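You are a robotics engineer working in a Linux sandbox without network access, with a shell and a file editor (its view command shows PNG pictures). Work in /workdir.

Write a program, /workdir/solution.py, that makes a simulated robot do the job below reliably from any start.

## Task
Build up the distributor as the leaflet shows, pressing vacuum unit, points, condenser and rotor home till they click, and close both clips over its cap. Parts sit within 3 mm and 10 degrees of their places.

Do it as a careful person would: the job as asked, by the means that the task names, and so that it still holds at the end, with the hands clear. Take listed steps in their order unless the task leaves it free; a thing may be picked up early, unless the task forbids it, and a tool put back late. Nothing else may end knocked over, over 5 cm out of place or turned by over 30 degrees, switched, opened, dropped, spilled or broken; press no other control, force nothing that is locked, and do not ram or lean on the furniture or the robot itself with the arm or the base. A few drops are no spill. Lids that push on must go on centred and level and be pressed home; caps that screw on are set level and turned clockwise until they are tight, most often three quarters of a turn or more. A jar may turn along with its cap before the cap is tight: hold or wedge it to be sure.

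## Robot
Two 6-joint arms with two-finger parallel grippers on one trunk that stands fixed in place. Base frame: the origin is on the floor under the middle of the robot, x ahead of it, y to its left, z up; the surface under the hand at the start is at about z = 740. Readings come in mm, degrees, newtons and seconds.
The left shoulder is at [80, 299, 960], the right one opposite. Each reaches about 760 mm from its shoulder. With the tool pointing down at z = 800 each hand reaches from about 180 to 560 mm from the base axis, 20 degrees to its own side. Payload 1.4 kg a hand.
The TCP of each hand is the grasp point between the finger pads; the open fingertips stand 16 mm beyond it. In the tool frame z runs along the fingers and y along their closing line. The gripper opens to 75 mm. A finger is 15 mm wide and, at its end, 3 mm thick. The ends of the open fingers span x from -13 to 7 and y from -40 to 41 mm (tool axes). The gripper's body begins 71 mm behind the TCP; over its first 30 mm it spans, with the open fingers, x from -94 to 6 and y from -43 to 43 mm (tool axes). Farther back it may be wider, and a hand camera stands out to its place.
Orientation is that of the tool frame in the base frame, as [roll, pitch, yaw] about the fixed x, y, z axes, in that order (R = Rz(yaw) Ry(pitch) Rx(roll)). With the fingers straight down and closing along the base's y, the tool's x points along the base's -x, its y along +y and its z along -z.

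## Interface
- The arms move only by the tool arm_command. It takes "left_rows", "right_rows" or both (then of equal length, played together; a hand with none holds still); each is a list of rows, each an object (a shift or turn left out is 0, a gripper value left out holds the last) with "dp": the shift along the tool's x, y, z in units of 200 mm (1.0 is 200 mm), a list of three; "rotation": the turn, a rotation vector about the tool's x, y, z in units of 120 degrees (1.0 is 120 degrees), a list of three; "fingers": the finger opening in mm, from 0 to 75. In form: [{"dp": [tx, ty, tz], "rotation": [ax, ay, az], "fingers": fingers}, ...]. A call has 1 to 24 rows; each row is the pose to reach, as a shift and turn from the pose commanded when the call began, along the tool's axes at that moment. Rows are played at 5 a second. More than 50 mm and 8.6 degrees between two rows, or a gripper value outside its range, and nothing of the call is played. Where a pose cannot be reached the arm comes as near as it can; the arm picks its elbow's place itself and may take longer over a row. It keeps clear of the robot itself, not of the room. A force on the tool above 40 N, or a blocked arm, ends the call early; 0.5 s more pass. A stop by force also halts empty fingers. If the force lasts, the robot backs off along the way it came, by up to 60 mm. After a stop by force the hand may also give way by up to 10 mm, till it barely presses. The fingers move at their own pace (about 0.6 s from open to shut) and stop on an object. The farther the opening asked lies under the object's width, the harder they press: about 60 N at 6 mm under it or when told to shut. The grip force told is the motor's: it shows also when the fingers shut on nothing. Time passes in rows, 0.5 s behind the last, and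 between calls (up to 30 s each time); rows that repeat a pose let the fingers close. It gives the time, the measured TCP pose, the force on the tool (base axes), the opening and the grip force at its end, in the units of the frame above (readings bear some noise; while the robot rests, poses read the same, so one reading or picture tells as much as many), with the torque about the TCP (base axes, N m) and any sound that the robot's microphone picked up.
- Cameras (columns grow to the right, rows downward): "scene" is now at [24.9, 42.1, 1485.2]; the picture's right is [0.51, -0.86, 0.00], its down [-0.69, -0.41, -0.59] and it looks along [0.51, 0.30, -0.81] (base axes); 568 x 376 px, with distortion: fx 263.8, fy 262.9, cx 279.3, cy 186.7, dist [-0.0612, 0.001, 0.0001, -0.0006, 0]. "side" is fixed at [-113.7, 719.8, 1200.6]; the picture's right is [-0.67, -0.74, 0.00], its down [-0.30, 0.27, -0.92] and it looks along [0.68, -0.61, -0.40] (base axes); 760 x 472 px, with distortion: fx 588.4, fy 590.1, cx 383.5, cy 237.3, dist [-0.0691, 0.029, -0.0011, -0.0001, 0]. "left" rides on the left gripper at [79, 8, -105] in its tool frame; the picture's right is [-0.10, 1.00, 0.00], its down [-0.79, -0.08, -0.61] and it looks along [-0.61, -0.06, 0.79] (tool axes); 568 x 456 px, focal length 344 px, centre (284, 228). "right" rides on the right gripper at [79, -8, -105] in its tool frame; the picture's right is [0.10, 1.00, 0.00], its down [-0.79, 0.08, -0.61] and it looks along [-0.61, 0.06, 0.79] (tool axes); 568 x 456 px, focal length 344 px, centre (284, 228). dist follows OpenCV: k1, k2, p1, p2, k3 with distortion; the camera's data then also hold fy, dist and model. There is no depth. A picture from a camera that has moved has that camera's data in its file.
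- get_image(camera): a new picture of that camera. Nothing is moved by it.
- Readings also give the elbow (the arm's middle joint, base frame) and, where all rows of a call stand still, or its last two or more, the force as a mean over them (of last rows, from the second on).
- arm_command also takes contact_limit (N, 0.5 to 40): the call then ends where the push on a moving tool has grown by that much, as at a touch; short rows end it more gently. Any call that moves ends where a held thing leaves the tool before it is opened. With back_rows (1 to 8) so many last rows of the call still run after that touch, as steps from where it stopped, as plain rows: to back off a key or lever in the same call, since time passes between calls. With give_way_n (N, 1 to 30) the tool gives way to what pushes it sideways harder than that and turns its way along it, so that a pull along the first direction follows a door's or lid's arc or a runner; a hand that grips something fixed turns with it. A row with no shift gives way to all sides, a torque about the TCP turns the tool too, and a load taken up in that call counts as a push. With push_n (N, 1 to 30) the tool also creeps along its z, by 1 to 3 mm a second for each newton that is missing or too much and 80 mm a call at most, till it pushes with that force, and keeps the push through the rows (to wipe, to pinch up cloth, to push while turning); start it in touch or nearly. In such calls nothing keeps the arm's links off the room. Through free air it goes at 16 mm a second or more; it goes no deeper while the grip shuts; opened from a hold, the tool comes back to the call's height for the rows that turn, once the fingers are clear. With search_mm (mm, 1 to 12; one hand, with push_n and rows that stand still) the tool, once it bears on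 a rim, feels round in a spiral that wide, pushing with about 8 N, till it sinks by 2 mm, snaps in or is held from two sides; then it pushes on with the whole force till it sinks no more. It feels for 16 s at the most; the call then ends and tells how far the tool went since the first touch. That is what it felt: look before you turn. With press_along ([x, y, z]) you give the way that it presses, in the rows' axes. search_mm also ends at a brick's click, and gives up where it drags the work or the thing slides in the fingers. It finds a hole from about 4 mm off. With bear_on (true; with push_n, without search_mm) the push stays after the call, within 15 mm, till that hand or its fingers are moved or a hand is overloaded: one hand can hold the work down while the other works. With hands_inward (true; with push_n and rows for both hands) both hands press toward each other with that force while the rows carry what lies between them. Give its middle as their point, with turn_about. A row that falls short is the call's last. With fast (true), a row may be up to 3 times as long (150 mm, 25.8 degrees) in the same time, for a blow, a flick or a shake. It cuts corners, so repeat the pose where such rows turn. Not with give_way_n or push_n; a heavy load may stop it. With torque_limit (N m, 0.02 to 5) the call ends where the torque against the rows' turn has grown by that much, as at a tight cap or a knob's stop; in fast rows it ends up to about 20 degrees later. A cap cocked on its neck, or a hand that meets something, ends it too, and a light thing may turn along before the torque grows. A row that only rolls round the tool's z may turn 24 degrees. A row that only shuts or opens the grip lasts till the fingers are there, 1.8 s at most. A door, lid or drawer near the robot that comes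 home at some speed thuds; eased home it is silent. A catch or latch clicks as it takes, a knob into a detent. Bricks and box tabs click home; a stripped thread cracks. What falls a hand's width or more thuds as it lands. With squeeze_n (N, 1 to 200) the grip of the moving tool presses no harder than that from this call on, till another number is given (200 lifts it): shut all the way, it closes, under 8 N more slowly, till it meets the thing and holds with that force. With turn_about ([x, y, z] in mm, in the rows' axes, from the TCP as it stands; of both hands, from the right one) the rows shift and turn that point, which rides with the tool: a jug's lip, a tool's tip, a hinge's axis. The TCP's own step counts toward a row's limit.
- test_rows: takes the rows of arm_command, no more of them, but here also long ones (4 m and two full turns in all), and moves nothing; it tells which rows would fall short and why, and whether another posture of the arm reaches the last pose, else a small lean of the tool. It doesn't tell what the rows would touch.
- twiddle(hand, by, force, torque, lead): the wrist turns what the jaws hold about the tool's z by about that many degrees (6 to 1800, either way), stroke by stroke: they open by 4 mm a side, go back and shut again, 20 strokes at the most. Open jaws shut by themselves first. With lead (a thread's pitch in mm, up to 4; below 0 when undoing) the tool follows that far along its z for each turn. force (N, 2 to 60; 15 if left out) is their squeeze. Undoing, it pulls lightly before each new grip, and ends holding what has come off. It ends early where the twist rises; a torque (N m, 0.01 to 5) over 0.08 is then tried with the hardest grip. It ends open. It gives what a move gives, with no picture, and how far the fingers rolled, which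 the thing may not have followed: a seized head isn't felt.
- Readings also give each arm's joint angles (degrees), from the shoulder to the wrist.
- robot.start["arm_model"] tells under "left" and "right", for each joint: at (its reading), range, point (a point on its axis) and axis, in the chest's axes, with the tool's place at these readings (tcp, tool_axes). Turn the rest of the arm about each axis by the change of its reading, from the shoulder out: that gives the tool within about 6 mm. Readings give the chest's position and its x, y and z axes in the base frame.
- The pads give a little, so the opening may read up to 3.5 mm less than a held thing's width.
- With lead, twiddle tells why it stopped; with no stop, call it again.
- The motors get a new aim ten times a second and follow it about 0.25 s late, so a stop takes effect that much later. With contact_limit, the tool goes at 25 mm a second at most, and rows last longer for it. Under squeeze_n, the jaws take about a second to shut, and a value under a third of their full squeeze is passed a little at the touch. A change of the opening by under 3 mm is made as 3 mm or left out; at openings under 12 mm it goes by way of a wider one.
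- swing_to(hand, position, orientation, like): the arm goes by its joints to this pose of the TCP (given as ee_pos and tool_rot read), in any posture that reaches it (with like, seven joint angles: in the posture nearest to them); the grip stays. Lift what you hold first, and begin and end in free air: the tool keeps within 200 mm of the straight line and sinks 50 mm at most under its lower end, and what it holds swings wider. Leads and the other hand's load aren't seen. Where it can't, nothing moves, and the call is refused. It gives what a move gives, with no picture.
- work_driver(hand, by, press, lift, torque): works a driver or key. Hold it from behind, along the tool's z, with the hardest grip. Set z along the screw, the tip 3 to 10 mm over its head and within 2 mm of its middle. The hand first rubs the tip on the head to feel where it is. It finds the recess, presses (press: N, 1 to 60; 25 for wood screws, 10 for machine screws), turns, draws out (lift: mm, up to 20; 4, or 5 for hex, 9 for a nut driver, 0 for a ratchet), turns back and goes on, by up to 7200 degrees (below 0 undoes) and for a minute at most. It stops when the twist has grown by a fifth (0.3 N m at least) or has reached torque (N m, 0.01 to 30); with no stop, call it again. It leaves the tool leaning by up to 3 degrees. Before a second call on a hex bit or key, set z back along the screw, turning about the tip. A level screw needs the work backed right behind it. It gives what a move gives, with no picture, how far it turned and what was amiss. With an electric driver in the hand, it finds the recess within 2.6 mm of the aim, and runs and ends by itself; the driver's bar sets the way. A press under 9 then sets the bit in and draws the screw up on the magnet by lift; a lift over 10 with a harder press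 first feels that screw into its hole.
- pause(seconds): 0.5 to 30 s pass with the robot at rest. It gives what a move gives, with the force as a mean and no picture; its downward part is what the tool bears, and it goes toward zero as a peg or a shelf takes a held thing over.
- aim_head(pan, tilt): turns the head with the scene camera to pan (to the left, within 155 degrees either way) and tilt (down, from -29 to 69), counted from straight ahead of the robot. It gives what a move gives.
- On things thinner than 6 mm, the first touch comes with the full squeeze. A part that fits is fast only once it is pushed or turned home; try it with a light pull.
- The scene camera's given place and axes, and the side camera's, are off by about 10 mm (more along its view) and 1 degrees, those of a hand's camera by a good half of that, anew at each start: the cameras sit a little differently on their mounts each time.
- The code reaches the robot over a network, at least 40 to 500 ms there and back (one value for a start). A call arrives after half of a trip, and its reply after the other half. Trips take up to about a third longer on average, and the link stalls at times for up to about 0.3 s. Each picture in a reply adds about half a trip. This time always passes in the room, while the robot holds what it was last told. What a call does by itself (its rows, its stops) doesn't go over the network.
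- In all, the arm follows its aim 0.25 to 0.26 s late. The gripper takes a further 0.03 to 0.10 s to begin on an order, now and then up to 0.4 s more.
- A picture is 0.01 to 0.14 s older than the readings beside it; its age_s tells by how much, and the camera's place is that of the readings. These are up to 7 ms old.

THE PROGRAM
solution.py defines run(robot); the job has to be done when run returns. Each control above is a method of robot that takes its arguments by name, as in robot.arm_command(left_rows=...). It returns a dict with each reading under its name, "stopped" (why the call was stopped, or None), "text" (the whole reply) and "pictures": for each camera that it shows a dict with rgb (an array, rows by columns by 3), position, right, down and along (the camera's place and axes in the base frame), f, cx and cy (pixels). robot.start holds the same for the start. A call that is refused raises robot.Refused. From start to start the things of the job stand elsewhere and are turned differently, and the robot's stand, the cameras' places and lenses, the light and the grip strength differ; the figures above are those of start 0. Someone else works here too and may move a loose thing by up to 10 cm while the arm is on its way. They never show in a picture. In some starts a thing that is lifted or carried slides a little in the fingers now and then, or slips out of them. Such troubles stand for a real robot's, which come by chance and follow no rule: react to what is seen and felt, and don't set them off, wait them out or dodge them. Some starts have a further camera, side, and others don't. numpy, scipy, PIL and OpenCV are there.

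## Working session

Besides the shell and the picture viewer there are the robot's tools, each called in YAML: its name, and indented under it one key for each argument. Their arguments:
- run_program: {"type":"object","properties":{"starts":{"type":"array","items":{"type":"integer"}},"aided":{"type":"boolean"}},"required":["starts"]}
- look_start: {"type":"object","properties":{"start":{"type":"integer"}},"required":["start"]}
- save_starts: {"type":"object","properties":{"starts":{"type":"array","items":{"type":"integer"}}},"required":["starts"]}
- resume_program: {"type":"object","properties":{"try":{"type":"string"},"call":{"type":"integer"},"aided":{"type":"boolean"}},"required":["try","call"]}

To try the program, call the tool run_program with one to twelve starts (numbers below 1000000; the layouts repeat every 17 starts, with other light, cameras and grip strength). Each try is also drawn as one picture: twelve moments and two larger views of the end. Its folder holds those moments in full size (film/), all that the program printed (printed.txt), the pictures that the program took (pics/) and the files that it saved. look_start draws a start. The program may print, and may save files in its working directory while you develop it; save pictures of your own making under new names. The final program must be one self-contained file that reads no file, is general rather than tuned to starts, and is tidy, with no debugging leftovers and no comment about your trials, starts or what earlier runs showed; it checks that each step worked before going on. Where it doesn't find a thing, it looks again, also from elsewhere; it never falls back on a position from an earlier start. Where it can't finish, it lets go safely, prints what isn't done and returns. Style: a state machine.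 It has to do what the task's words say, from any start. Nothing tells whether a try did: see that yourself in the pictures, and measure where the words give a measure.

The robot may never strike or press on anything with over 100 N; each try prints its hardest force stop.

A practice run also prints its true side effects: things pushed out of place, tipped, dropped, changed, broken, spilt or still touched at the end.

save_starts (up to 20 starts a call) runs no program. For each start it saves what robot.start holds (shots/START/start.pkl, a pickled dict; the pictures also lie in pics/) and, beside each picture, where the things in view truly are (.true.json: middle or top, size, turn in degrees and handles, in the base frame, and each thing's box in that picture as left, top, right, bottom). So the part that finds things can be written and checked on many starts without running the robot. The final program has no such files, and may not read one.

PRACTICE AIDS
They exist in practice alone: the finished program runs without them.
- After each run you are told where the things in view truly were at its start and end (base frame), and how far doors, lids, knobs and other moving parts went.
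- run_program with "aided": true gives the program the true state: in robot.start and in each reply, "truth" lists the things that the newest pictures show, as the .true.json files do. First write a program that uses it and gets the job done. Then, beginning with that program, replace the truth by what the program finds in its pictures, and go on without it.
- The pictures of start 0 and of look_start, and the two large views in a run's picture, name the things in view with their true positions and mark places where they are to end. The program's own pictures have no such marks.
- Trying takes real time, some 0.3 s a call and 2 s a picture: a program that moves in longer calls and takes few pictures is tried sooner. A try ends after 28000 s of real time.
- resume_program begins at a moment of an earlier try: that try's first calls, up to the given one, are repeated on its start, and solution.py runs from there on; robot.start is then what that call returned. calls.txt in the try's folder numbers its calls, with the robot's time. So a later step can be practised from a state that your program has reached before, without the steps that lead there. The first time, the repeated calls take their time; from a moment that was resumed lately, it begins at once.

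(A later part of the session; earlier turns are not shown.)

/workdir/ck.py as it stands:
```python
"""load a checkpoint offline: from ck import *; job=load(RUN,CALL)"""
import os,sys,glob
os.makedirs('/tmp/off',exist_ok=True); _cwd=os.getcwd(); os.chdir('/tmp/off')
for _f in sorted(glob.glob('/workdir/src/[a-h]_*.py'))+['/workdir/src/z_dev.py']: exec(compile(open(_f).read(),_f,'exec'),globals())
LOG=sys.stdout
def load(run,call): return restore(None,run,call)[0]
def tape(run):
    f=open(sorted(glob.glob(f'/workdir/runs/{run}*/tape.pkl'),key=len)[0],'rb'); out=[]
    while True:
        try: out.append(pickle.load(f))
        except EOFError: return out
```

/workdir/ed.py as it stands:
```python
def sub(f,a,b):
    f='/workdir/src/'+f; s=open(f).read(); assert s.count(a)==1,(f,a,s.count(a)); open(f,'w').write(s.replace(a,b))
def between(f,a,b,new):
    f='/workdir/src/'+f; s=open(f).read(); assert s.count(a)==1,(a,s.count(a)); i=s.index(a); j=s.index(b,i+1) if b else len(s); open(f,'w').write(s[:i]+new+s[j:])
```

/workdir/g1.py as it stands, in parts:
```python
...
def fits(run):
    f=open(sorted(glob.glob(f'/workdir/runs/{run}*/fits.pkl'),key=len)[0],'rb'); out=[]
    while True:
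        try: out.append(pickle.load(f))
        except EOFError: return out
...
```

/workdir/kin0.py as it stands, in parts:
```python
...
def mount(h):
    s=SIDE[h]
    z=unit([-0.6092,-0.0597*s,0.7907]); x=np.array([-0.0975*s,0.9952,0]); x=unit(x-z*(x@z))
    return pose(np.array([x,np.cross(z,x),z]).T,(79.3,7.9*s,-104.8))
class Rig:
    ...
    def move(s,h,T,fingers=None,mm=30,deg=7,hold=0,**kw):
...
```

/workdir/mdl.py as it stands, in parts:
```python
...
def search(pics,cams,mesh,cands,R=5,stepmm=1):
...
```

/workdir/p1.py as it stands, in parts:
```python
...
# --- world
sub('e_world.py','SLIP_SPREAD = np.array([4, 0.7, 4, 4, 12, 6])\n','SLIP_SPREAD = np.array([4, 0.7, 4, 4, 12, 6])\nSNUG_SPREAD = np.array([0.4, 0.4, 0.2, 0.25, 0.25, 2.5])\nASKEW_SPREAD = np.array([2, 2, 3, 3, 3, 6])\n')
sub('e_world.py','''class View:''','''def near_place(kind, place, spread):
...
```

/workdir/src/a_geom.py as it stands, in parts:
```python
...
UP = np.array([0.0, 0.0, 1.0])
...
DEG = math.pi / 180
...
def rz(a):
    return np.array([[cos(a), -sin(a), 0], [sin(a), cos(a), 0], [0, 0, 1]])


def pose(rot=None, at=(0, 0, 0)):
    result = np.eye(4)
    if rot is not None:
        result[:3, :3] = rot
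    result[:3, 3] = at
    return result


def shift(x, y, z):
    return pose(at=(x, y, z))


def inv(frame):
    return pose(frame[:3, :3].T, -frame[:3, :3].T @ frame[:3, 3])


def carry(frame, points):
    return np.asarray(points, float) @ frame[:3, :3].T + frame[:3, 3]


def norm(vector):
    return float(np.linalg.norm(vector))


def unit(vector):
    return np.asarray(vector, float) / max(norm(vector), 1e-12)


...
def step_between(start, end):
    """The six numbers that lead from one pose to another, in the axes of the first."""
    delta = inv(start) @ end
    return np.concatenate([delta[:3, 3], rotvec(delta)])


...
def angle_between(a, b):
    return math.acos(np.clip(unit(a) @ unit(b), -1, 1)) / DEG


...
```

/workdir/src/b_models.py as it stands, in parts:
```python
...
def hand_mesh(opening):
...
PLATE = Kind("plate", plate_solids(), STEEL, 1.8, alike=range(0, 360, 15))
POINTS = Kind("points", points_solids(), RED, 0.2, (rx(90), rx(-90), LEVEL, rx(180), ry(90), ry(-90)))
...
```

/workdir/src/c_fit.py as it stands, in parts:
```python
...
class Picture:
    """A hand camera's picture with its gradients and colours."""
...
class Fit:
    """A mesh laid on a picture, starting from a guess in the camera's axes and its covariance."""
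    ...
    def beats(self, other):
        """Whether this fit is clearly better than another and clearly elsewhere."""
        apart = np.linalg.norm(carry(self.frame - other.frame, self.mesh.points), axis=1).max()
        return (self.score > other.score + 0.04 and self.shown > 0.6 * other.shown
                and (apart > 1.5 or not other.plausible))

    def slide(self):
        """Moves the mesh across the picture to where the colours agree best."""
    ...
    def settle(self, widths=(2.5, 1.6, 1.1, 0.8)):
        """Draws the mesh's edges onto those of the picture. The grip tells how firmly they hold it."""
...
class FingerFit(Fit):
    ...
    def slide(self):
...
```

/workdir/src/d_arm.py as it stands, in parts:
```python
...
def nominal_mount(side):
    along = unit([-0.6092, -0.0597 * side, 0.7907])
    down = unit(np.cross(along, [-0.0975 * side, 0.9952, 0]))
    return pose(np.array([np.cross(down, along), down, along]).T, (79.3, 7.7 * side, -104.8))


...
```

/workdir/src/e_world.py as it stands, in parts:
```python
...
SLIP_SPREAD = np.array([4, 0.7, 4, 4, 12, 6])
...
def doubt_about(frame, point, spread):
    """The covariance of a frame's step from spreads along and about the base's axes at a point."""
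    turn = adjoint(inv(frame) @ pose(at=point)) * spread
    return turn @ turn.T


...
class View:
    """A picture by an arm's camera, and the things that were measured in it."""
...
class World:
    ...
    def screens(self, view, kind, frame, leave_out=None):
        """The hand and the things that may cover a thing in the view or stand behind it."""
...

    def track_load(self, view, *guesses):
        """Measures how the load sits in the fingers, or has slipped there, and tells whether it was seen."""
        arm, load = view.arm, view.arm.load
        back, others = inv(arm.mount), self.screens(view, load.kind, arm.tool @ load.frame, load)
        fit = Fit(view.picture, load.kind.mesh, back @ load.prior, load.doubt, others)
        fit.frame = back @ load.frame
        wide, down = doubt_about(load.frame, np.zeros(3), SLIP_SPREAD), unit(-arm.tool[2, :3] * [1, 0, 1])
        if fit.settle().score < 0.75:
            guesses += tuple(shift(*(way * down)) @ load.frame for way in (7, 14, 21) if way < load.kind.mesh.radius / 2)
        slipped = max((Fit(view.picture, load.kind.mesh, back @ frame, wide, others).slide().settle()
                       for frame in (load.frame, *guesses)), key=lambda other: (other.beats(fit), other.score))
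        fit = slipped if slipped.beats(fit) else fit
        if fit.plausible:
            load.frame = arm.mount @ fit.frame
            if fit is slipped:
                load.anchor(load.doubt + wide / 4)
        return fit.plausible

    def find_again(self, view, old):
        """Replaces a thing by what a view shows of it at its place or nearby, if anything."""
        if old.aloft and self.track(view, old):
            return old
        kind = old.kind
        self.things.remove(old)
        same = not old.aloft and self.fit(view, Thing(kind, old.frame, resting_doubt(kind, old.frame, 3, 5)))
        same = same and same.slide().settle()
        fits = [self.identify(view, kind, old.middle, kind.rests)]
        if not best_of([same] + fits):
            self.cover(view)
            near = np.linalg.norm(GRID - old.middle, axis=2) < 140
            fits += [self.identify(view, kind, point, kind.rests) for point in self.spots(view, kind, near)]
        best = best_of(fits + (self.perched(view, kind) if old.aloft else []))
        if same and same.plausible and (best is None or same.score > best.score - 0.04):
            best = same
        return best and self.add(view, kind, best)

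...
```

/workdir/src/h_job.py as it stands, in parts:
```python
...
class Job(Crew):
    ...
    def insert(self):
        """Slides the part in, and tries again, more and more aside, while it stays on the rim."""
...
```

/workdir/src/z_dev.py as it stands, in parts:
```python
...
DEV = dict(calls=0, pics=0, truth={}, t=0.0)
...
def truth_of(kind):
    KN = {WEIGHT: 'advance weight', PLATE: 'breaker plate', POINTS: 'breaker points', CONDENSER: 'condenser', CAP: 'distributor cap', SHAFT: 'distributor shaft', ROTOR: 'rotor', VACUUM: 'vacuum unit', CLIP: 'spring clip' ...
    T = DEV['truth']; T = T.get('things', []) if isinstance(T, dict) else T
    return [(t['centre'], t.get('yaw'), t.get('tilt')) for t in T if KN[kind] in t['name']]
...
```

```bash
cd /workdir && cat > t65.py <<'E'
from ck import *
T=tape('054_start124'); job=load('054_start124',242); arm=job.arms[0]
P=[(i,r['pictures'][k['camera']]) for i,(n,k,r) in enumerate(T) if n=='get_image']
F=[]
f=open('/workdir/runs/054_start124/fits.pkl','rb')
while True:
    try: F.append(pickle.load(f))
    except EOFError: break
g=[d for d in F if d['pic']==58 and d['kind']=='plate'][0]['frame']
print('mount',step_between(nominal_mount(1),arm.mount), job.world.mounts[arm])
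for no,op in ((57,26.9),(58,26.9),(59,31.7)):
    pic=Picture(P[no-1][1]); hand=(hand_mesh(op),inv(arm.mount))
    g0=[d for d in F if d['pic']==min(no,58) and d['kind']=='plate'][0]['frame']
    pt=[d for d in F if d['pic']==no and d['kind']=='points'][0]['frame']
    best=max((Fit(pic,PLATE.mesh,g0@pose(rz(t),(0,0,z)),np.diag([4,4,4,4,4,4.])**2,[hand,(POINTS.mesh,pt)]).slide().settle((4,3,2,1.5,1.1,.8)) for t in (-4,0,4) for z in ((0,4,8) if no==59 else (0,))),key=lambda f:f.score)
    tool=inv(arm.mount@best.frame)
    print(no,round(best.support,2),round(best.colour,2),'tips in plate frame',[carry(tool,(x,s*op/2,16)).round(1) for s in(-1,1) for x in (-2.8,7.8)],'points',(inv(best.frame)@pt)[:3,3].round(1),step_between(best.frame,pt)[3:].round(1))
E
python3 t65.py
```

```text
mount [ 0.88  2.35  0.35  0.43 -0.4  -0.4 ] [array([ 0.4 ,  2.32,  0.42,  0.43, -0.21, -0.41]), array([ 0.88,  2.17,  0.32,  0.33, -0.4 , -0.33]), array([ 0.41,  2.35,  0.33,  0.36, -0.21, -0.4 ]), array([ 1.07,  2.67,  0.39,  0.51, -0.47, -0.4 ]), array([ 1.16,  2.64,  0.35,  0.49, -0.51, -0.38])]
57 0.57 0.25 tips in plate frame [array([15.9, 30.6, 22.3]), array([16.1, 20. , 23.1]), array([-11. ,  30.1,  21.6]), array([-10.8,  19.5,  22.3])] points [ 3.  26.7 15.3] [-3.8 -1.6 -0.3]
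58 0.26 0.25 tips in plate frame [array([16.4, 33.8,  4.8]), array([16.9, 23.2,  4.3]), array([-10.4,  32.5,   6.7]), array([-9.9, 21.9,  6.2])] points [ 3.  29.9  0.3] [6.8 3.9 1.9]
59 0.55 0.79 tips in plate frame [array([15.1, 33.1,  8.3]), array([15.2, 22.5,  8.5]), array([-16.6,  32.8,   8.2]), array([-16.5,  22.2,   8.4])] points [-0.2 26.8  5.3] [ 2.7 -0.7  0.6]
```

```bash
cd /workdir && cat > t66.py <<'E'
from ck import *
import re
K=sys.argv[1]; out=[]
for d in sorted(glob.glob('/workdir/runs/0[45]*_start*')):
    run=os.path.basename(d)
    if not os.path.exists(d+'/tape.pkl'): continue
    L=open(d+'/log.txt').read().splitlines(); kind=None; calls=[]
    for l in L:
        m=re.search(r'STATE line_up (\w+)',l)
        if m: kind=m.group(1)
        if 'STATE insert' in l and kind==K: calls.append(int(l[1:].split()[0]))
    if not calls: continue
    T=tape(run); base=int(L[0][1:].split()[0])
    for c in calls[:1]:
        try: job=load(run,c)
        except Exception as e: print(run,'skip',e); continue
        i=next(i for i in range(c-base+1,len(T)) if T[i][0]=='get_image')
        arm=job.move.arm; job.link.readings=T[i-1][2]
        view=View(arm,Picture(T[i][2]['pictures'][arm.name])); ld=arm.load; w=job.world
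        back,others=inv(arm.mount),w.screens(view,ld.kind,arm.tool@ld.frame,ld)
        fit=Fit(view.picture,ld.kind.mesh,back@ld.prior,ld.doubt,others); fit.frame=back@ld.frame; fit.settle()
        wide=doubt_about(ld.frame,np.zeros(3),SLIP_SPREAD)
        sl=Fit(view.picture,ld.kind.mesh,back@ld.frame,wide,others).slide().settle()
        DEV['truth']=T[i][2].get('truth',[]); tr=truth_of(ld.kind)
        e=lambda f: step_between(job.goal,arm.tool@arm.mount@f.frame).round(1)
        print(run.ljust(13),f'{fit.support:.2f} {fit.colour:.2f} d={sl.score-fit.score:+.3f}','B' if sl.beats(fit) else ' ',e(fit),e(sl),[t[2] for t in tr],flush=True)
E
OMP_NUM_THREADS=1 python3 t66.py points 2>&1 | tail -70
```

```text
040_start11   0.53 0.44 d=+0.024   [ 0.6 -1.   1.8  0.  -0.2 -0.3] [ 0.5 -2.2  2.  -5.1  0.3 -0.1] [1]
040_start12   0.46 0.61 d=+0.005   [ 0.8 -1.   0.4 -0.1  0.  -0.1] [ 1.  -1.4  1.1  1.8 -0.3 -0.4] [0]
040_start3    0.45 0.30 d=-0.015   [ 0.3 -1.3  1.7 -7.7  0.   1.9] [ 0.3  0.4  2.2  1.9  0.7 -0.5] [3]
041_start22   0.40 0.17 d=+0.046 B [-1.4 -1.   0.6  0.5  0.2  0.1] [-1.5 -1.3  2.4  4.4  0.2  0.1] [0]
041_start24   0.48 0.29 d=+0.075 B [-1.  -1.4  0.7 -0.2  0.2 -0.1] [-1.5 -2.8  2.8 -0.1  1.1  1.7] [1]
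041_start25   0.46 0.80 d=+0.020   [ 1.5 -3.4  4.1 -0.8 -0.4  0.1] [ 1.6 -3.7  4.9 -6.3 -0.7 -0.1] [1]
041_start26   0.46 0.31 d=+0.043 B [-0.7  1.3  1.3 -0.3  0.   1.1] [-0.5  2.7  1.7  5.7 -0.1 -0.4] [1]
041_start30   0.48 0.34 d=+0.088 B [-0.4 -1.   1.4 -0.3 -0.3 -0.4] [-0.5 -2.7  1.5 -6.  -0.   0.5] [0]
041_start31   0.45 0.45 d=+0.052   [ 1.7 -1.2  1.1 -0.2 -0.2  0.2] [ 1.7 -0.4  1.2  3.1  0.2 -1.7] [1]
041_start32   0.55 0.33 d=+0.037   [-0.5 -2.3  1.5 -0.4 -0.1  0.7] [-0.4 -2.4  2.6 -4.4 -0.2  1. ] [0]
041_start33   0.43 -0.01 d=+0.099 B [-0.5  2.7  1.   0.3  0.1  1.1] [-0.5  3.   1.7  3.5 -0.1  1. ] [1]
042_start17   0.45 0.22 d=-0.004   [-0.6 -1.6  1.8 -0.8 -0.3 -0.6] [-0.6 -1.9  2.  -1.3 -0.5 -0.6] [4]
042_start18   0.48 0.33 d=+0.023   [-1.2 -1.6  1.   0.2 -0.  -0.2] [-0.9 -2.   1.4 -0.5 -1.3 -2.4] [0]
042_start19   0.46 0.46 d=-0.008   [-0.5  0.8  0.   0.3  0.4  0.5] [-0.4  0.   1.6  2.8  0.5  0.1] [1]
042_start21   0.47 0.37 d=+0.006   [-0.7  0.4  1.4  0.   0.2  0.4] [-0.6  0.6  2.2  2.8 -0.3  0.3] [1]
042_start23   0.58 0.84 d=+0.000   [-0.2 -1.7  2.6  1.7  0.4  0.2] [-0.2 -1.6  2.8  1.7  0.3  0.3] [5]
042_start27   0.54 0.59 d=-0.021   [-1.1 -3.2  1.3 -0.4  0.2 -0.3] [-1.1 -1.7  2.2  2.7  0.6  0.1] [6]
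042_start37   0.41 0.32 d=+0.012   [ 1.4 -1.7  0.9  0.1 -0.2  0.3] [ 1.5 -1.2  1.6  4.4 -0.3 -1.3] [1]
042_start48   0.45 0.25 d=+0.023   [ 1.1 -2.1  0.1  0.3 -0.2  1. ] [ 1.2 -2.1  0.8  3.1 -0.3  0.3] [1]
044_start44   0.52 0.44 d=-0.006   [-1.2  0.2 -0.1 -0.4  0.6  0.1] [-1.2 -0.4 -0.  -2.9  0.6 -0.5] [1]
044_start51   0.50 0.50 d=+0.079   [-0.6 -1.9  2.1 -0.1  0.2 -0.1] [-0.8 -2.1  1.3  2.4  0.7  0.2] [1]
044_start52   0.48 0.62 d=+0.024   [ 2.4 -2.7  4.8 -0.4 -1.   0.8] [ 2.5 -3.   5.6 -0.1 -1.2  0.6] [1]
044_start54   0.44 0.26 d=+0.029   [ 0.3 -1.3  0.6 -0.1 -0.   0.1] [ 0.3 -1.2  1.6  4.1  0.4  0.3] [1]
044_start58   0.44 0.50 d=-0.021   [ 1.6 -1.5  4.1 -0.1 -0.7  1.6] [ 1.5 -2.8  4.6 -3.9 -0.5  1. ] [1]
044_start65   0.48 0.40 d=+0.014   [ 1.1 -1.   0.7  0.3  0.4 -0.5] [ 1.  -2.2  2.2  0.   1.   0.8] [1]
047_start42   0.39 0.41 d=+0.022   [ 1.3 -2.6  0.5  0.2  0.1 -0.4] [ 1.3 -3.7  1.4  0.5  0.2 -0.6] [0]
048_start38   0.47 0.38 d=-0.017   [-0.3  1.2  0.9  0.2  0.3  1.2] [-0.8 -1.7  2.7 -3.2  2.  -2. ] [1]
048_start42   0.54 0.83 d=-0.100   [ 0.1  1.   0.1  0.6 -0.1 -0.8] [ 0.3  2.4  0.3  3.2 -1.  -1.2] [1]
048_start51   0.49 0.56 d=+0.007   [ 2.1 -2.5  4.9 -0.9 -1.1 -0.9] [ 2.1 -2.1  5.3 -0.5 -1.4 -1.2] [2]
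050_start101  0.55 0.78 d=-0.000   [-0.4 -2.1  1.1 -1.3  0.1 -0.3] [-0.4 -2.   1.4 -1.2  0.2 -0.2] [4]
050_start102  0.45 0.51 d=+0.041 B [-1.  -1.4  1.1  0.3 -0.3  1. ] [-0.9 -1.   1.8  3.8 -0.8 -0.3] [2]
050_start103  0.47 0.54 d=-0.034   [-1.   0.3  1.1 -0.3  0.1  0.2] [-0.9  0.6  1.6  2.6 -0.1 -0.4] [1]
050_start104  0.44 0.21 d=+0.000   [-0.8  1.9  0.5 -0.3 -0.2  0.2] [-0.7  0.9  1.8  0.9 -0.4 -0.4] [0]
050_start105  0.42 0.05 d=+0.028   [ 0.4 -1.2  0.5  0.   0.1  0.2] [ 0.6 -1.5  1.9  3.9  0.1 -0.2] [0]
050_start106  0.49 0.83 d=-0.018   [ 0.1  1.5  0.4 -1.7  0.7 -0.6] [ 0.1  0.8  1.  -6.5  1.1 -0.6] [1]
050_start107  0.43 0.37 d=+0.071 B [-0.9 -0.9  0.7  0.5  0.3  0.8] [-0.9 -0.9  1.9  3.9  0.2 -0.1] [0]
050_start108  0.54 0.87 d=+0.024   [ 0.4 -0.5  1.3 -0.  -0.4 -0.2] [ 0.4 -1.4  2.  -5.  -0.3  0.5] [1]
050_start109  0.39 0.02 d=+0.106 B [-0.6  0.9  0.7  0.2 -0.3  0.2] [-0.5  1.2  1.5  3.9 -0.7  1.3] [1]
050_start110  0.54 0.66 d=+0.042   [-1.  -0.3  1.2 -0.3  0.6  0.9] [-1.  -0.8  1.9 -4.   0.6  1. ] [1]
050_start111  0.45 0.09 d=+0.101 B [-1.   0.1  0.1 -0.   0.5 -0.6] [-0.6  1.1  0.3  4.9 -1.  -0.6] [1]
053_start112  0.51 0.53 d=+0.016   [-1.8 -3.1  0.4  0.2  0.3 -0.3] [-1.8 -4.6  0.4 -6.6 -0.1 -1.2] [1]
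053_start114  0.53 0.75 d=-0.003   [-0.2  0.4  1.3  0.  -0.1 -0.2] [ 0.3  2.1  3.1 -0.3 -1.2  0. ] [0]
053_start115  0.52 0.21 d=+0.032   [-0.6 -2.8  0.6 -1.  -0.3 -0.2] [-0.6 -2.7  2.1 -5.5  0.1  0.1] [1]
053_start117  0.48 0.64 d=+0.014   [-0.6 -2.1  0.3 -0.2  0.   1.2] [-0.3  1.2  4.   1.4 -0.1 -0.2] [1]
054_start116  0.45 0.30 d=+0.155 B [-0.6 -2.4  2.7 -0.1  0.7  0. ] [-0.4 -2.7  4.3  3.4  0.6 -0.6] [1]
054_start118  0.53 0.47 d=+0.017   [-0.2 -1.2  1.  -0.4  0.1  1.6] [-0.4 -2.7  1.  -5.7  0.5  1.5] [1]
054_start119  0.47 0.00 d=+0.225   [-1.   0.3  1.4 -0.2  0.4  0.2] [-1.   0.3  2.3  2.4  0.5  0.4] [2]
054_start120  0.49 0.36 d=-0.001   [-0.5  1.   0.9  0.4  0.1  0.1] [-0.4  1.7  0.9  3.5 -0.   0.1] [1]
054_start121  0.41 0.47 d=+0.022   [-1.1  0.4  0.2 -0.3  0.4  0.2] [-1.2  1.  -0.5 -0.5  0.7  0.1] [0]
054_start122  0.49 0.44 d=-0.016   [ 1.  -1.1  1.6  0.  -0.4 -0.3] [ 1.2 -1.9  2.6 -0.4 -0.6 -1. ] [1]
054_start123  0.51 0.70 d=+0.019   [-0.9 -0.9  1.2 -0.6  0.1  0.3] [-1.  -2.3  1.3 -5.1  0.6 -1. ] [0]
054_start124  0.44 0.45 d=+0.033   [-0.5 -1.  -0.4  0.4  0.1  0.9] [-0.5 -1.2  1.2  4.1 -0.3  0.8] [1]
```

```bash
cd /workdir && cp -r src src_bak8 && cat > /tmp/e.py <<'E'
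import sys; sys.path.insert(0,'/workdir')
from ed import *
sub('e_world.py','''        arm, load = view.arm, view.arm.load
        back, others = inv(arm.mount), self.screens(view, load.kind, arm.tool @ load.frame, load)
        fit = Fit(view.picture, load.kind.mesh, back @ load.prior, load.doubt, others)
        fit.frame = back @ load.frame
        wide, down = doubt_about(load.frame, np.zeros(3), SLIP_SPREAD), unit(-arm.tool[2, :3] * [1, 0, 1])
        if fit.settle().score < 0.75:
            guesses += tuple(shift(*(way * down)) @ load.frame for way in (7, 14, 21) if way < load.kind.mesh.radius / 2)
        slipped = max((Fit(view.picture, load.kind.mesh, back @ frame, wide, others).slide().settle()
                       for frame in (load.frame, *guesses)), key=lambda other: (other.beats(fit), other.score))
        fit = slipped if slipped.beats(fit) else fit
''','''        arm, load, mesh = view.arm, view.arm.load, view.arm.load.kind.mesh
        back, others = inv(arm.mount), self.screens(view, load.kind, arm.tool @ load.frame, load)
        fit = Fit(view.picture, mesh, back @ load.prior, load.doubt, others)
        fit.frame = back @ load.frame
        wide, down = doubt_about(load.frame, np.zeros(3), SLIP_SPREAD), unit(-arm.tool[2, :3] * [1, 0, 1])
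        if fit.settle().score < 0.75:
            guesses += tuple(shift(*(way * down)) @ load.frame for way in (7, 14, 21) if way < mesh.radius / 2)
        slipped = max((Fit(view.picture, mesh, back @ frame, wide, others).slide().settle()
                       for frame in (load.frame, *guesses)), key=lambda other: (other.beats(fit), other.score))
        if slipped.beats(fit) and norm(step_between(fit.frame, slipped.frame)[3:]) * DEG * mesh.radius < 2.5:
            # A turn that hardly moves the part's rim is not to be trusted, so the part is taken to have slid.
            wide = load.doubt + doubt_about(load.frame, np.zeros(3), SLIP_SPREAD * [1, 1, 1, 0, 0, 0])
            slid = shift(*carry(slipped.frame - fit.frame, mesh.middle)) @ fit.frame
            slipped = Fit(view.picture, mesh, fit.frame, wide, others)
            slipped.frame = slid
            slipped.settle()
        fit = slipped if slipped.beats(fit) else fit
''')
E
python3 /tmp/e.py; cat > t67.py <<'E'
from ck import *
import re,copy
ns={}
src=open('/workdir/src_bak8/e_world.py').read(); a=src.index('    def track_load'); b=src.index('    def find_again')
exec('class Old:\n'+src[a:b],globals())
new_tl=_tl
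KS=sys.argv[2].split(',')
for d in sorted(glob.glob('/workdir/runs/'+sys.argv[1]+'*_start*')):
    run=os.path.basename(d)
    if not os.path.exists(d+'/tape.pkl'): continue
    L=open(d+'/log.txt').read().splitlines(); spans=[]; c0=None
    for l in L:
        c=int(l[1:].split()[0]) if l.startswith('[') else None
        if 'STATE convey' in l: c0=c
        if 'STATE line_up' in l and c0 is not None: spans.append([c,None,l.split('line_up')[1].split()[0]]); c0=None
        if re.search('STATE (press|release|recover)',l) and spans and spans[-1][1] is None: spans[-1][1]=c
    T=tape(run); base=int(L[0][1:].split()[0])
    for c,e,k in spans:
        if k not in KS or e is None: continue
        res=[]
        for f in (Old.track_load,new_tl):
            job=load(run,c); arm=job.move.arm; start=arm.load.frame.copy(); r=[]
            for i in range(c-base+1,e-base+1):
                if T[i][0]!='get_image': job.link.readings=T[i][2]; continue
                ok=f(job.world,View(arm,Picture(T[i][2]['pictures'][arm.name])))
                DEV['truth']=T[i][2].get('truth',[]); tr=truth_of(arm.load.kind)
                W=arm.tool@arm.load.frame
                r.append((ok,step_between(np.eye(4),arm.load.frame@inv(start)),round(angle_between(W[:3,2],UP),1),[t[2] for t in tr]))
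            res.append(r)
        for o,n in zip(*res):
            if o[0]!=n[0] or norm((o[1]-n[1])[3:])>1.5 or norm((o[1]-n[1])[:3])>1:
                print(run.ljust(13),c,k,'old',int(o[0]),o[1].round(1),o[2],'new',int(n[0]),n[1].round(1),n[2],'truth',o[3],flush=True)
E
(OMP_NUM_THREADS=1 python3 t67.py 04 points,condenser,weight,rotor,vacuum > /tmp/a.txt 2>&1 & OMP_NUM_THREADS=1 python3 t67.py 05 points,condenser,weight,rotor,vacuum > /tmp/b.txt 2>&1; wait); cat /tmp/a.txt /tmp/b.txt | sed -e 's/  */ /g'
```

```text
Traceback (most recent call last):
 File "/workdir/t67.py", line 6, in <module>
 new_tl=_tl
 ^^^
NameError: name '_tl' is not defined
Traceback (most recent call last):
 File "/workdir/t67.py", line 6, in <module>
 new_tl=_tl
 ^^^
NameError: name '_tl' is not defined
```

```bash
cd /workdir && sed -i 's/^new_tl=_tl/import ck; new_tl=ck._tl/' t67.py; (OMP_NUM_THREADS=1 python3 t67.py 04 points,condenser,weight,rotor,vacuum > /tmp/a.txt 2>&1 & OMP_NUM_THREADS=1 python3 t67.py 05 points,condenser,weight,rotor,vacuum > /tmp/b.txt 2>&1; wait); cat /tmp/a.txt /tmp/b.txt | sed -e 's/  */ /g'
```

```text
040_start3 197 points old 1 [-0.2 0.1 -0.9 0.1 4.8 -0.7] 4.6 new 1 [ 0.1 0.3 -0.3 0.1 0.7 -2. ] 0.6 truth [1]
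040_start3 197 points old 1 [ 1.1 -0.1 -0.9 -0.1 -3.1 1.7] 9.5 new 1 [-0.2 0.1 -0.2 -0. 0.3 0.3] 6.1 truth [6]
040_start3 197 points old 1 [ 0.2 -0. -1.3 -0. 3.9 -0.5] 6.5 new 1 [ 0.6 0.1 -0.8 0.1 1. -1. ] 3.6 truth [3]
041_start22 170 points old 1 [ 2.6 0.2 -2.2 0. -4.6 0.6] 4.1 new 1 [ 0.8 0.1 -0.5 0. -0.6 0. ] 0.3 truth [0]
041_start25 310 weight old 1 [ 0.2 -0.2 -1.1 -0.9 1.3 -0.9] 1.7 new 1 [-0.3 -0.2 0.4 -0.3 -0.3 -0.6] 0.2 truth [0, 1]
041_start25 310 weight old 1 [ 0.6 -0.2 -2. -1.1 1.8 -1. ] 2.4 new 1 [-0.2 -0. -0.1 -0.3 -0.3 -0.9] 0.4 truth [0, 1]
041_start26 208 points old 1 [ 2. 0. -0.7 0.2 -6.3 1.2] 5.6 new 1 [ 0.9 0.2 -0.3 0.1 -0.4 -0.3] 0.4 truth [1]
041_start26 423 weight old 1 [ 0.9 -0.2 -1. -0.8 0. 0.3] 0.6 new 1 [-0.1 -0. 0.4 -0.3 0. 0. ] 0.1 truth [0, 1]
041_start26 423 weight old 1 [ 1.7 -0. -2.3 -0.1 0.7 -0.7] 0.9 new 1 [-0.1 -0.1 0.5 -0.5 -0.1 -0.5] 0.4 truth [0, 1]
041_start30 186 points old 1 [ 1.1 -0. 0. 0.1 -5.6 -0.2] 6.3 new 1 [ 0.8 -0.1 -0.5 -0.2 0. 0.5] 0.6 truth [0]
041_start30 326 weight old 1 [-1.8 0.1 4.1 0.9 -2.1 0.5] 1.9 new 1 [ 0.1 0. -0.2 0.7 0.1 1.4] 0.5 truth [0, 1]
041_start30 326 weight old 1 [-1.8 0.1 4.3 0.3 -2.2 0.3] 0.5 new 1 [ 0.6 0.2 0.2 -0. -0.3 -0.1] 2.1 truth [0, 2]
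041_start30 326 weight old 1 [-1.6 0.1 4.2 0.3 -2. -0. ] 0.7 new 1 [ 0.7 0.1 0.2 0. -0.3 -0.2] 2.5 truth [0, 2]
041_start30 395 weight old 1 [ 1.6 0.2 -1.3 0.6 1.9 1.6] 2.2 new 1 [0.9 0.2 0.4 0.1 0.3 1.9] 0.7 truth [0, 0]
041_start31 173 points old 1 [ 1.7 -0.4 -0.8 -0.9 -4. 1.2] 3.5 new 1 [ 1. -0.1 -1.2 -0.2 -0. -1.2] 0.7 truth [1]
042_start19 222 points old 1 [ 1.5 -0.1 -1.7 0.3 -2.2 0.3] 2.3 new 1 [ 1. -0.1 -1.7 0.1 -0.1 0.4] 0.8 truth [1]
042_start19 378 weight old 1 [-1.5 0.8 4. 0.5 -2.8 1.7] 3.2 new 1 [ 0.1 0.4 0.2 0.5 -0. 0.5] 0.7 truth [180, 0]
042_start19 378 weight old 1 [-1.3 0.7 3.7 0.6 -1.9 2. ] 0.9 new 1 [ 0.7 0.3 0. 0.4 -0. 0.8] 2.7 truth [180, 3]
042_start23 335 weight old 1 [ 2.7 -0.3 -0.5 -1.5 -3.8 2.5] 4.1 new 1 [ 2.9 0. -1.9 -0.6 -1. 1.8] 1.5 truth [4, 0]
042_start23 335 weight old 1 [ 2.9 -0.3 -0.9 -1.7 -3.3 2.4] 0.7 new 1 [ 3.2 0. -2. -0.8 -1.7 1.9] 2.4 truth [1, 0]
042_start23 335 weight old 1 [ 3.2 -0.2 -1.6 -1.3 -3. 2.2] 0.9 new 1 [ 3.7 0.1 -2.8 -0.6 -1.5 1.6] 2.6 truth [1, 0]
042_start27 142 points old 1 [ 1. -0. 0.3 0. -6.1 1.2] 7.3 new 1 [-0.3 -0. -0.7 -0.2 0.6 0.2] 0.5 truth [0]
042_start27 142 points old 1 [ 0.9 -0. 0.6 0.5 -6.5 1.1] 1.2 new 1 [ 0.9 -0.1 -1.2 -0.4 -0. 1.9] 5.6 truth [6]
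042_start27 335 weight old 1 [-1.5 -0.1 3.3 -0.5 -2.4 -1.6] 1.0 new 1 [-1.1 -0. 2.3 -0.4 -1. -0.3] 1.2 truth [2, 1]
042_start27 335 weight old 1 [-1.8 0. 3.6 -0.7 -2.8 -1.8] 0.5 new 1 [-1.3 0.1 2.5 -0.5 -1. -0.3] 1.4 truth [2, 0]
042_start27 335 weight old 1 [-1.7 0. 3.3 -0.9 -2.4 -2. ] 0.5 new 1 [-1.4 0.3 2.2 -0.1 -0.5 -0.3] 2.4 truth [3, 1]
042_start37 343 weight old 1 [ 0.7 0.1 -1.2 0.1 1.7 0.2] 0.9 new 1 [ 0.2 0.1 -0.2 -0.1 0.6 -0. ] 0.2 truth [1, 0]
042_start37 343 weight old 1 [ 0.8 0.1 -1.4 0.9 1.8 0.7] 0.8 new 1 [ 0.2 0. -0.3 0.5 0.6 0.4] 1.0 truth [1, 0]
042_start48 402 weight old 1 [ 0.8 0.5 -1.5 2.2 0.9 -0.1] 2.1 new 1 [ 0.5 0.1 -0.9 0.5 0.3 0.2] 0.5 truth [0, 2]
042_start48 402 weight old 1 [ 0.8 0.5 -1.6 2.3 0.9 -0.1] 1.0 new 1 [ 0.6 0.1 -1. 0.8 0.5 0. ] 0.9 truth [0, 2]
044_start51 178 points old 1 [-1.5 0.1 1.1 0.9 3. -0.3] 2.5 new 1 [ 0.1 0.1 -0.3 0.5 0.4 0. ] 0.5 truth [1]
044_start52 171 points old 1 [ 0.6 0. -0. 0.2 -3.5 0.3] 3.0 new 1 [ 0.6 0.1 -0.7 0.3 0.4 -0.4] 0.9 truth [0]
044_start58 156 points old 1 [ 1.1 0.1 -0.4 0.9 -4.1 0.8] 4.5 new 1 [ 0.8 0.1 -0.8 0.1 0.3 -0.1] 0.2 truth [1]
048_start38 315 condenser old 1 [-0.2 0. 1.9 -0.3 -4.3 -0. ] 4.2 new 1 [ 0.1 -0. -0.2 0.1 0. 0.2] 0.2 truth [1]
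048_start42 513 weight old 1 [ 1.4 0.5 -1.2 1.8 1.3 1.7] 1.5 new 1 [0.6 0.3 0.6 0.5 0.2 1.6] 1.2 truth [1, 0]
050_start103 164 vacuum old 1 [ 0.3 0.1 0.2 -0.9 2.1 1. ] 3.3 new 1 [ 0.3 0. -0. -1.1 -1. 0.6] 0.7 truth [98]
050_start103 164 vacuum old 1 [ 0.3 0.1 0.1 -1.2 4.9 0.9] 4.2 new 1 [ 0.4 0.1 -0.2 -0.3 -0.9 -0.2] 2.3 truth [100]
050_start103 164 vacuum old 1 [ 0.4 0.1 -0.1 -1. 2.4 -0.1] 1.8 new 1 [ 0.4 0.2 -0.2 0.4 -0.3 -1. ] 4.9 truth [102]
050_start103 164 vacuum old 1 [ 0.4 0.1 0.1 -1.6 2.4 1. ] 1.3 new 1 [ 0.4 0.1 -0.2 1.1 -1. 0.9] 2.5 truth [100]
050_start103 164 vacuum old 1 [ 0.4 0.1 -0.1 -1.4 2.5 0.5] 1.2 new 1 [ 0.5 0.1 -0.3 0.9 -1. 1.2] 3.0 truth [100]
050_start104 350 weight old 1 [ 0.5 0.3 -1.5 1. 1. -0.4] 1.4 new 1 [-0.3 0.1 0.1 0.2 0.3 0.2] 0.3 truth [0, 0]
050_start104 350 weight old 1 [ 0.7 0.4 -2.1 1.5 1.5 -0.7] 1.0 new 1 [ 0.4 0.1 -1.2 0.6 0.5 0.1] 1.1 truth [2, 0]
050_start107 253 points old 1 [ 1.9 -0. -1.5 0.2 -3.7 1.5] 3.3 new 1 [ 1.1 -0.1 -1. 0. -0.9 1.8] 0.5 truth [0]
050_start107 450 weight old 1 [ 0.7 -0.3 -1.9 -1.1 1.6 -0.2] 2.2 new 1 [-0.1 -0. 0.1 -0.1 0.1 -0.3] 0.5 truth [0, 1]
050_start107 450 weight old 1 [ 1.5 -0.1 -2.6 -0.5 1.4 -0.9] 0.9 new 1 [ 0.3 -0.3 -0.2 -0.5 -0. -1.2] 1.5 truth [0, 1]
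050_start109 379 weight old 1 [-0.3 -0.5 -0. -0.9 1.7 0.7] 2.9 new 1 [-0.6 -0.3 1.8 -0.5 -0.4 0.7] 1.3 truth [0, 1]
050_start109 379 weight old 1 [-0.2 -0.5 -0.3 -1.2 1.8 0.7] 0.8 new 1 [-0.8 -0.3 1.8 -0.4 -0.3 0.6] 1.6 truth [0, 1]
050_start109 379 weight old 1 [ 0.9 -0.4 -0.9 -0.8 0.5 0.9] 0.9 new 1 [ 0.1 -0.4 0.8 -0.2 -0.3 0.1] 2.0 truth [0, 2]
050_start111 198 points old 1 [ 1.6 0.3 -0. 1.9 -5.2 2.1] 5.1 new 1 [ 0.7 -0.1 -0.3 -0.4 -0.3 2. ] 0.4 truth [1]
053_start112 441 condenser old 1 [ 1.1 0.2 -2.7 -0. 2.4 -0.5] 2.4 new 1 [ 2. 0.3 -3.3 0. 0.4 -0.6] 0.5 truth [1]
053_start112 441 condenser old 1 [ 1.4 0.3 -3.1 -0.1 2.2 -0.8] 0.5 new 1 [ 2. 0.3 -3.5 -0.1 0.6 -0.8] 1.6 truth [3]
053_start112 441 condenser old 1 [ 0.2 0.2 -2.5 -0.3 6.9 -0.1] 5.1 new 1 [ 1.3 0.2 -2.4 -0.1 0.3 -0.5] 1.5 truth [2]
053_start112 441 condenser old 1 [ 0.6 0.2 -3.1 -0.2 6.2 -0. ] 0.5 new 1 [ 2.4 0.3 -3.9 -0.3 0.6 -0.2] 6.0 truth [7]
053_start112 441 condenser old 1 [ 0.8 0. -2.1 -0.5 1.8 0. ] 4.4 new 1 [ 1.6 0.2 -2.9 -0.5 0.5 -0.4] 5.7 truth [7]
053_start112 441 condenser old 1 [ 0.3 -0.1 -1.9 -0.6 3.5 0.6] 2.1 new 1 [ 1.3 0.2 -2.6 -0.4 0.3 -0.4] 1.3 truth [2]
053_start115 267 points old 1 [ 1.8 0.1 -1.7 0.1 -4.6 -0.6] 5.8 new 1 [ 0.4 0. -0.6 -0.3 0.2 -0.3] 1.0 truth [1]
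053_start115 576 weight old 1 [ 1.1 -0.3 -2.5 -1.1 1.9 0.2] 2.3 new 1 [ 0. 0. -0. -0.1 -0. 0. ] 0.2 truth [1, 0]
053_start115 576 weight old 1 [ 1.6 -0.2 -2.5 -0.7 0.9 -0.1] 1.1 new 1 [ 0.4 -0.1 -0.3 0.1 -0.1 -0.3] 2.4 truth [3, 0]
```

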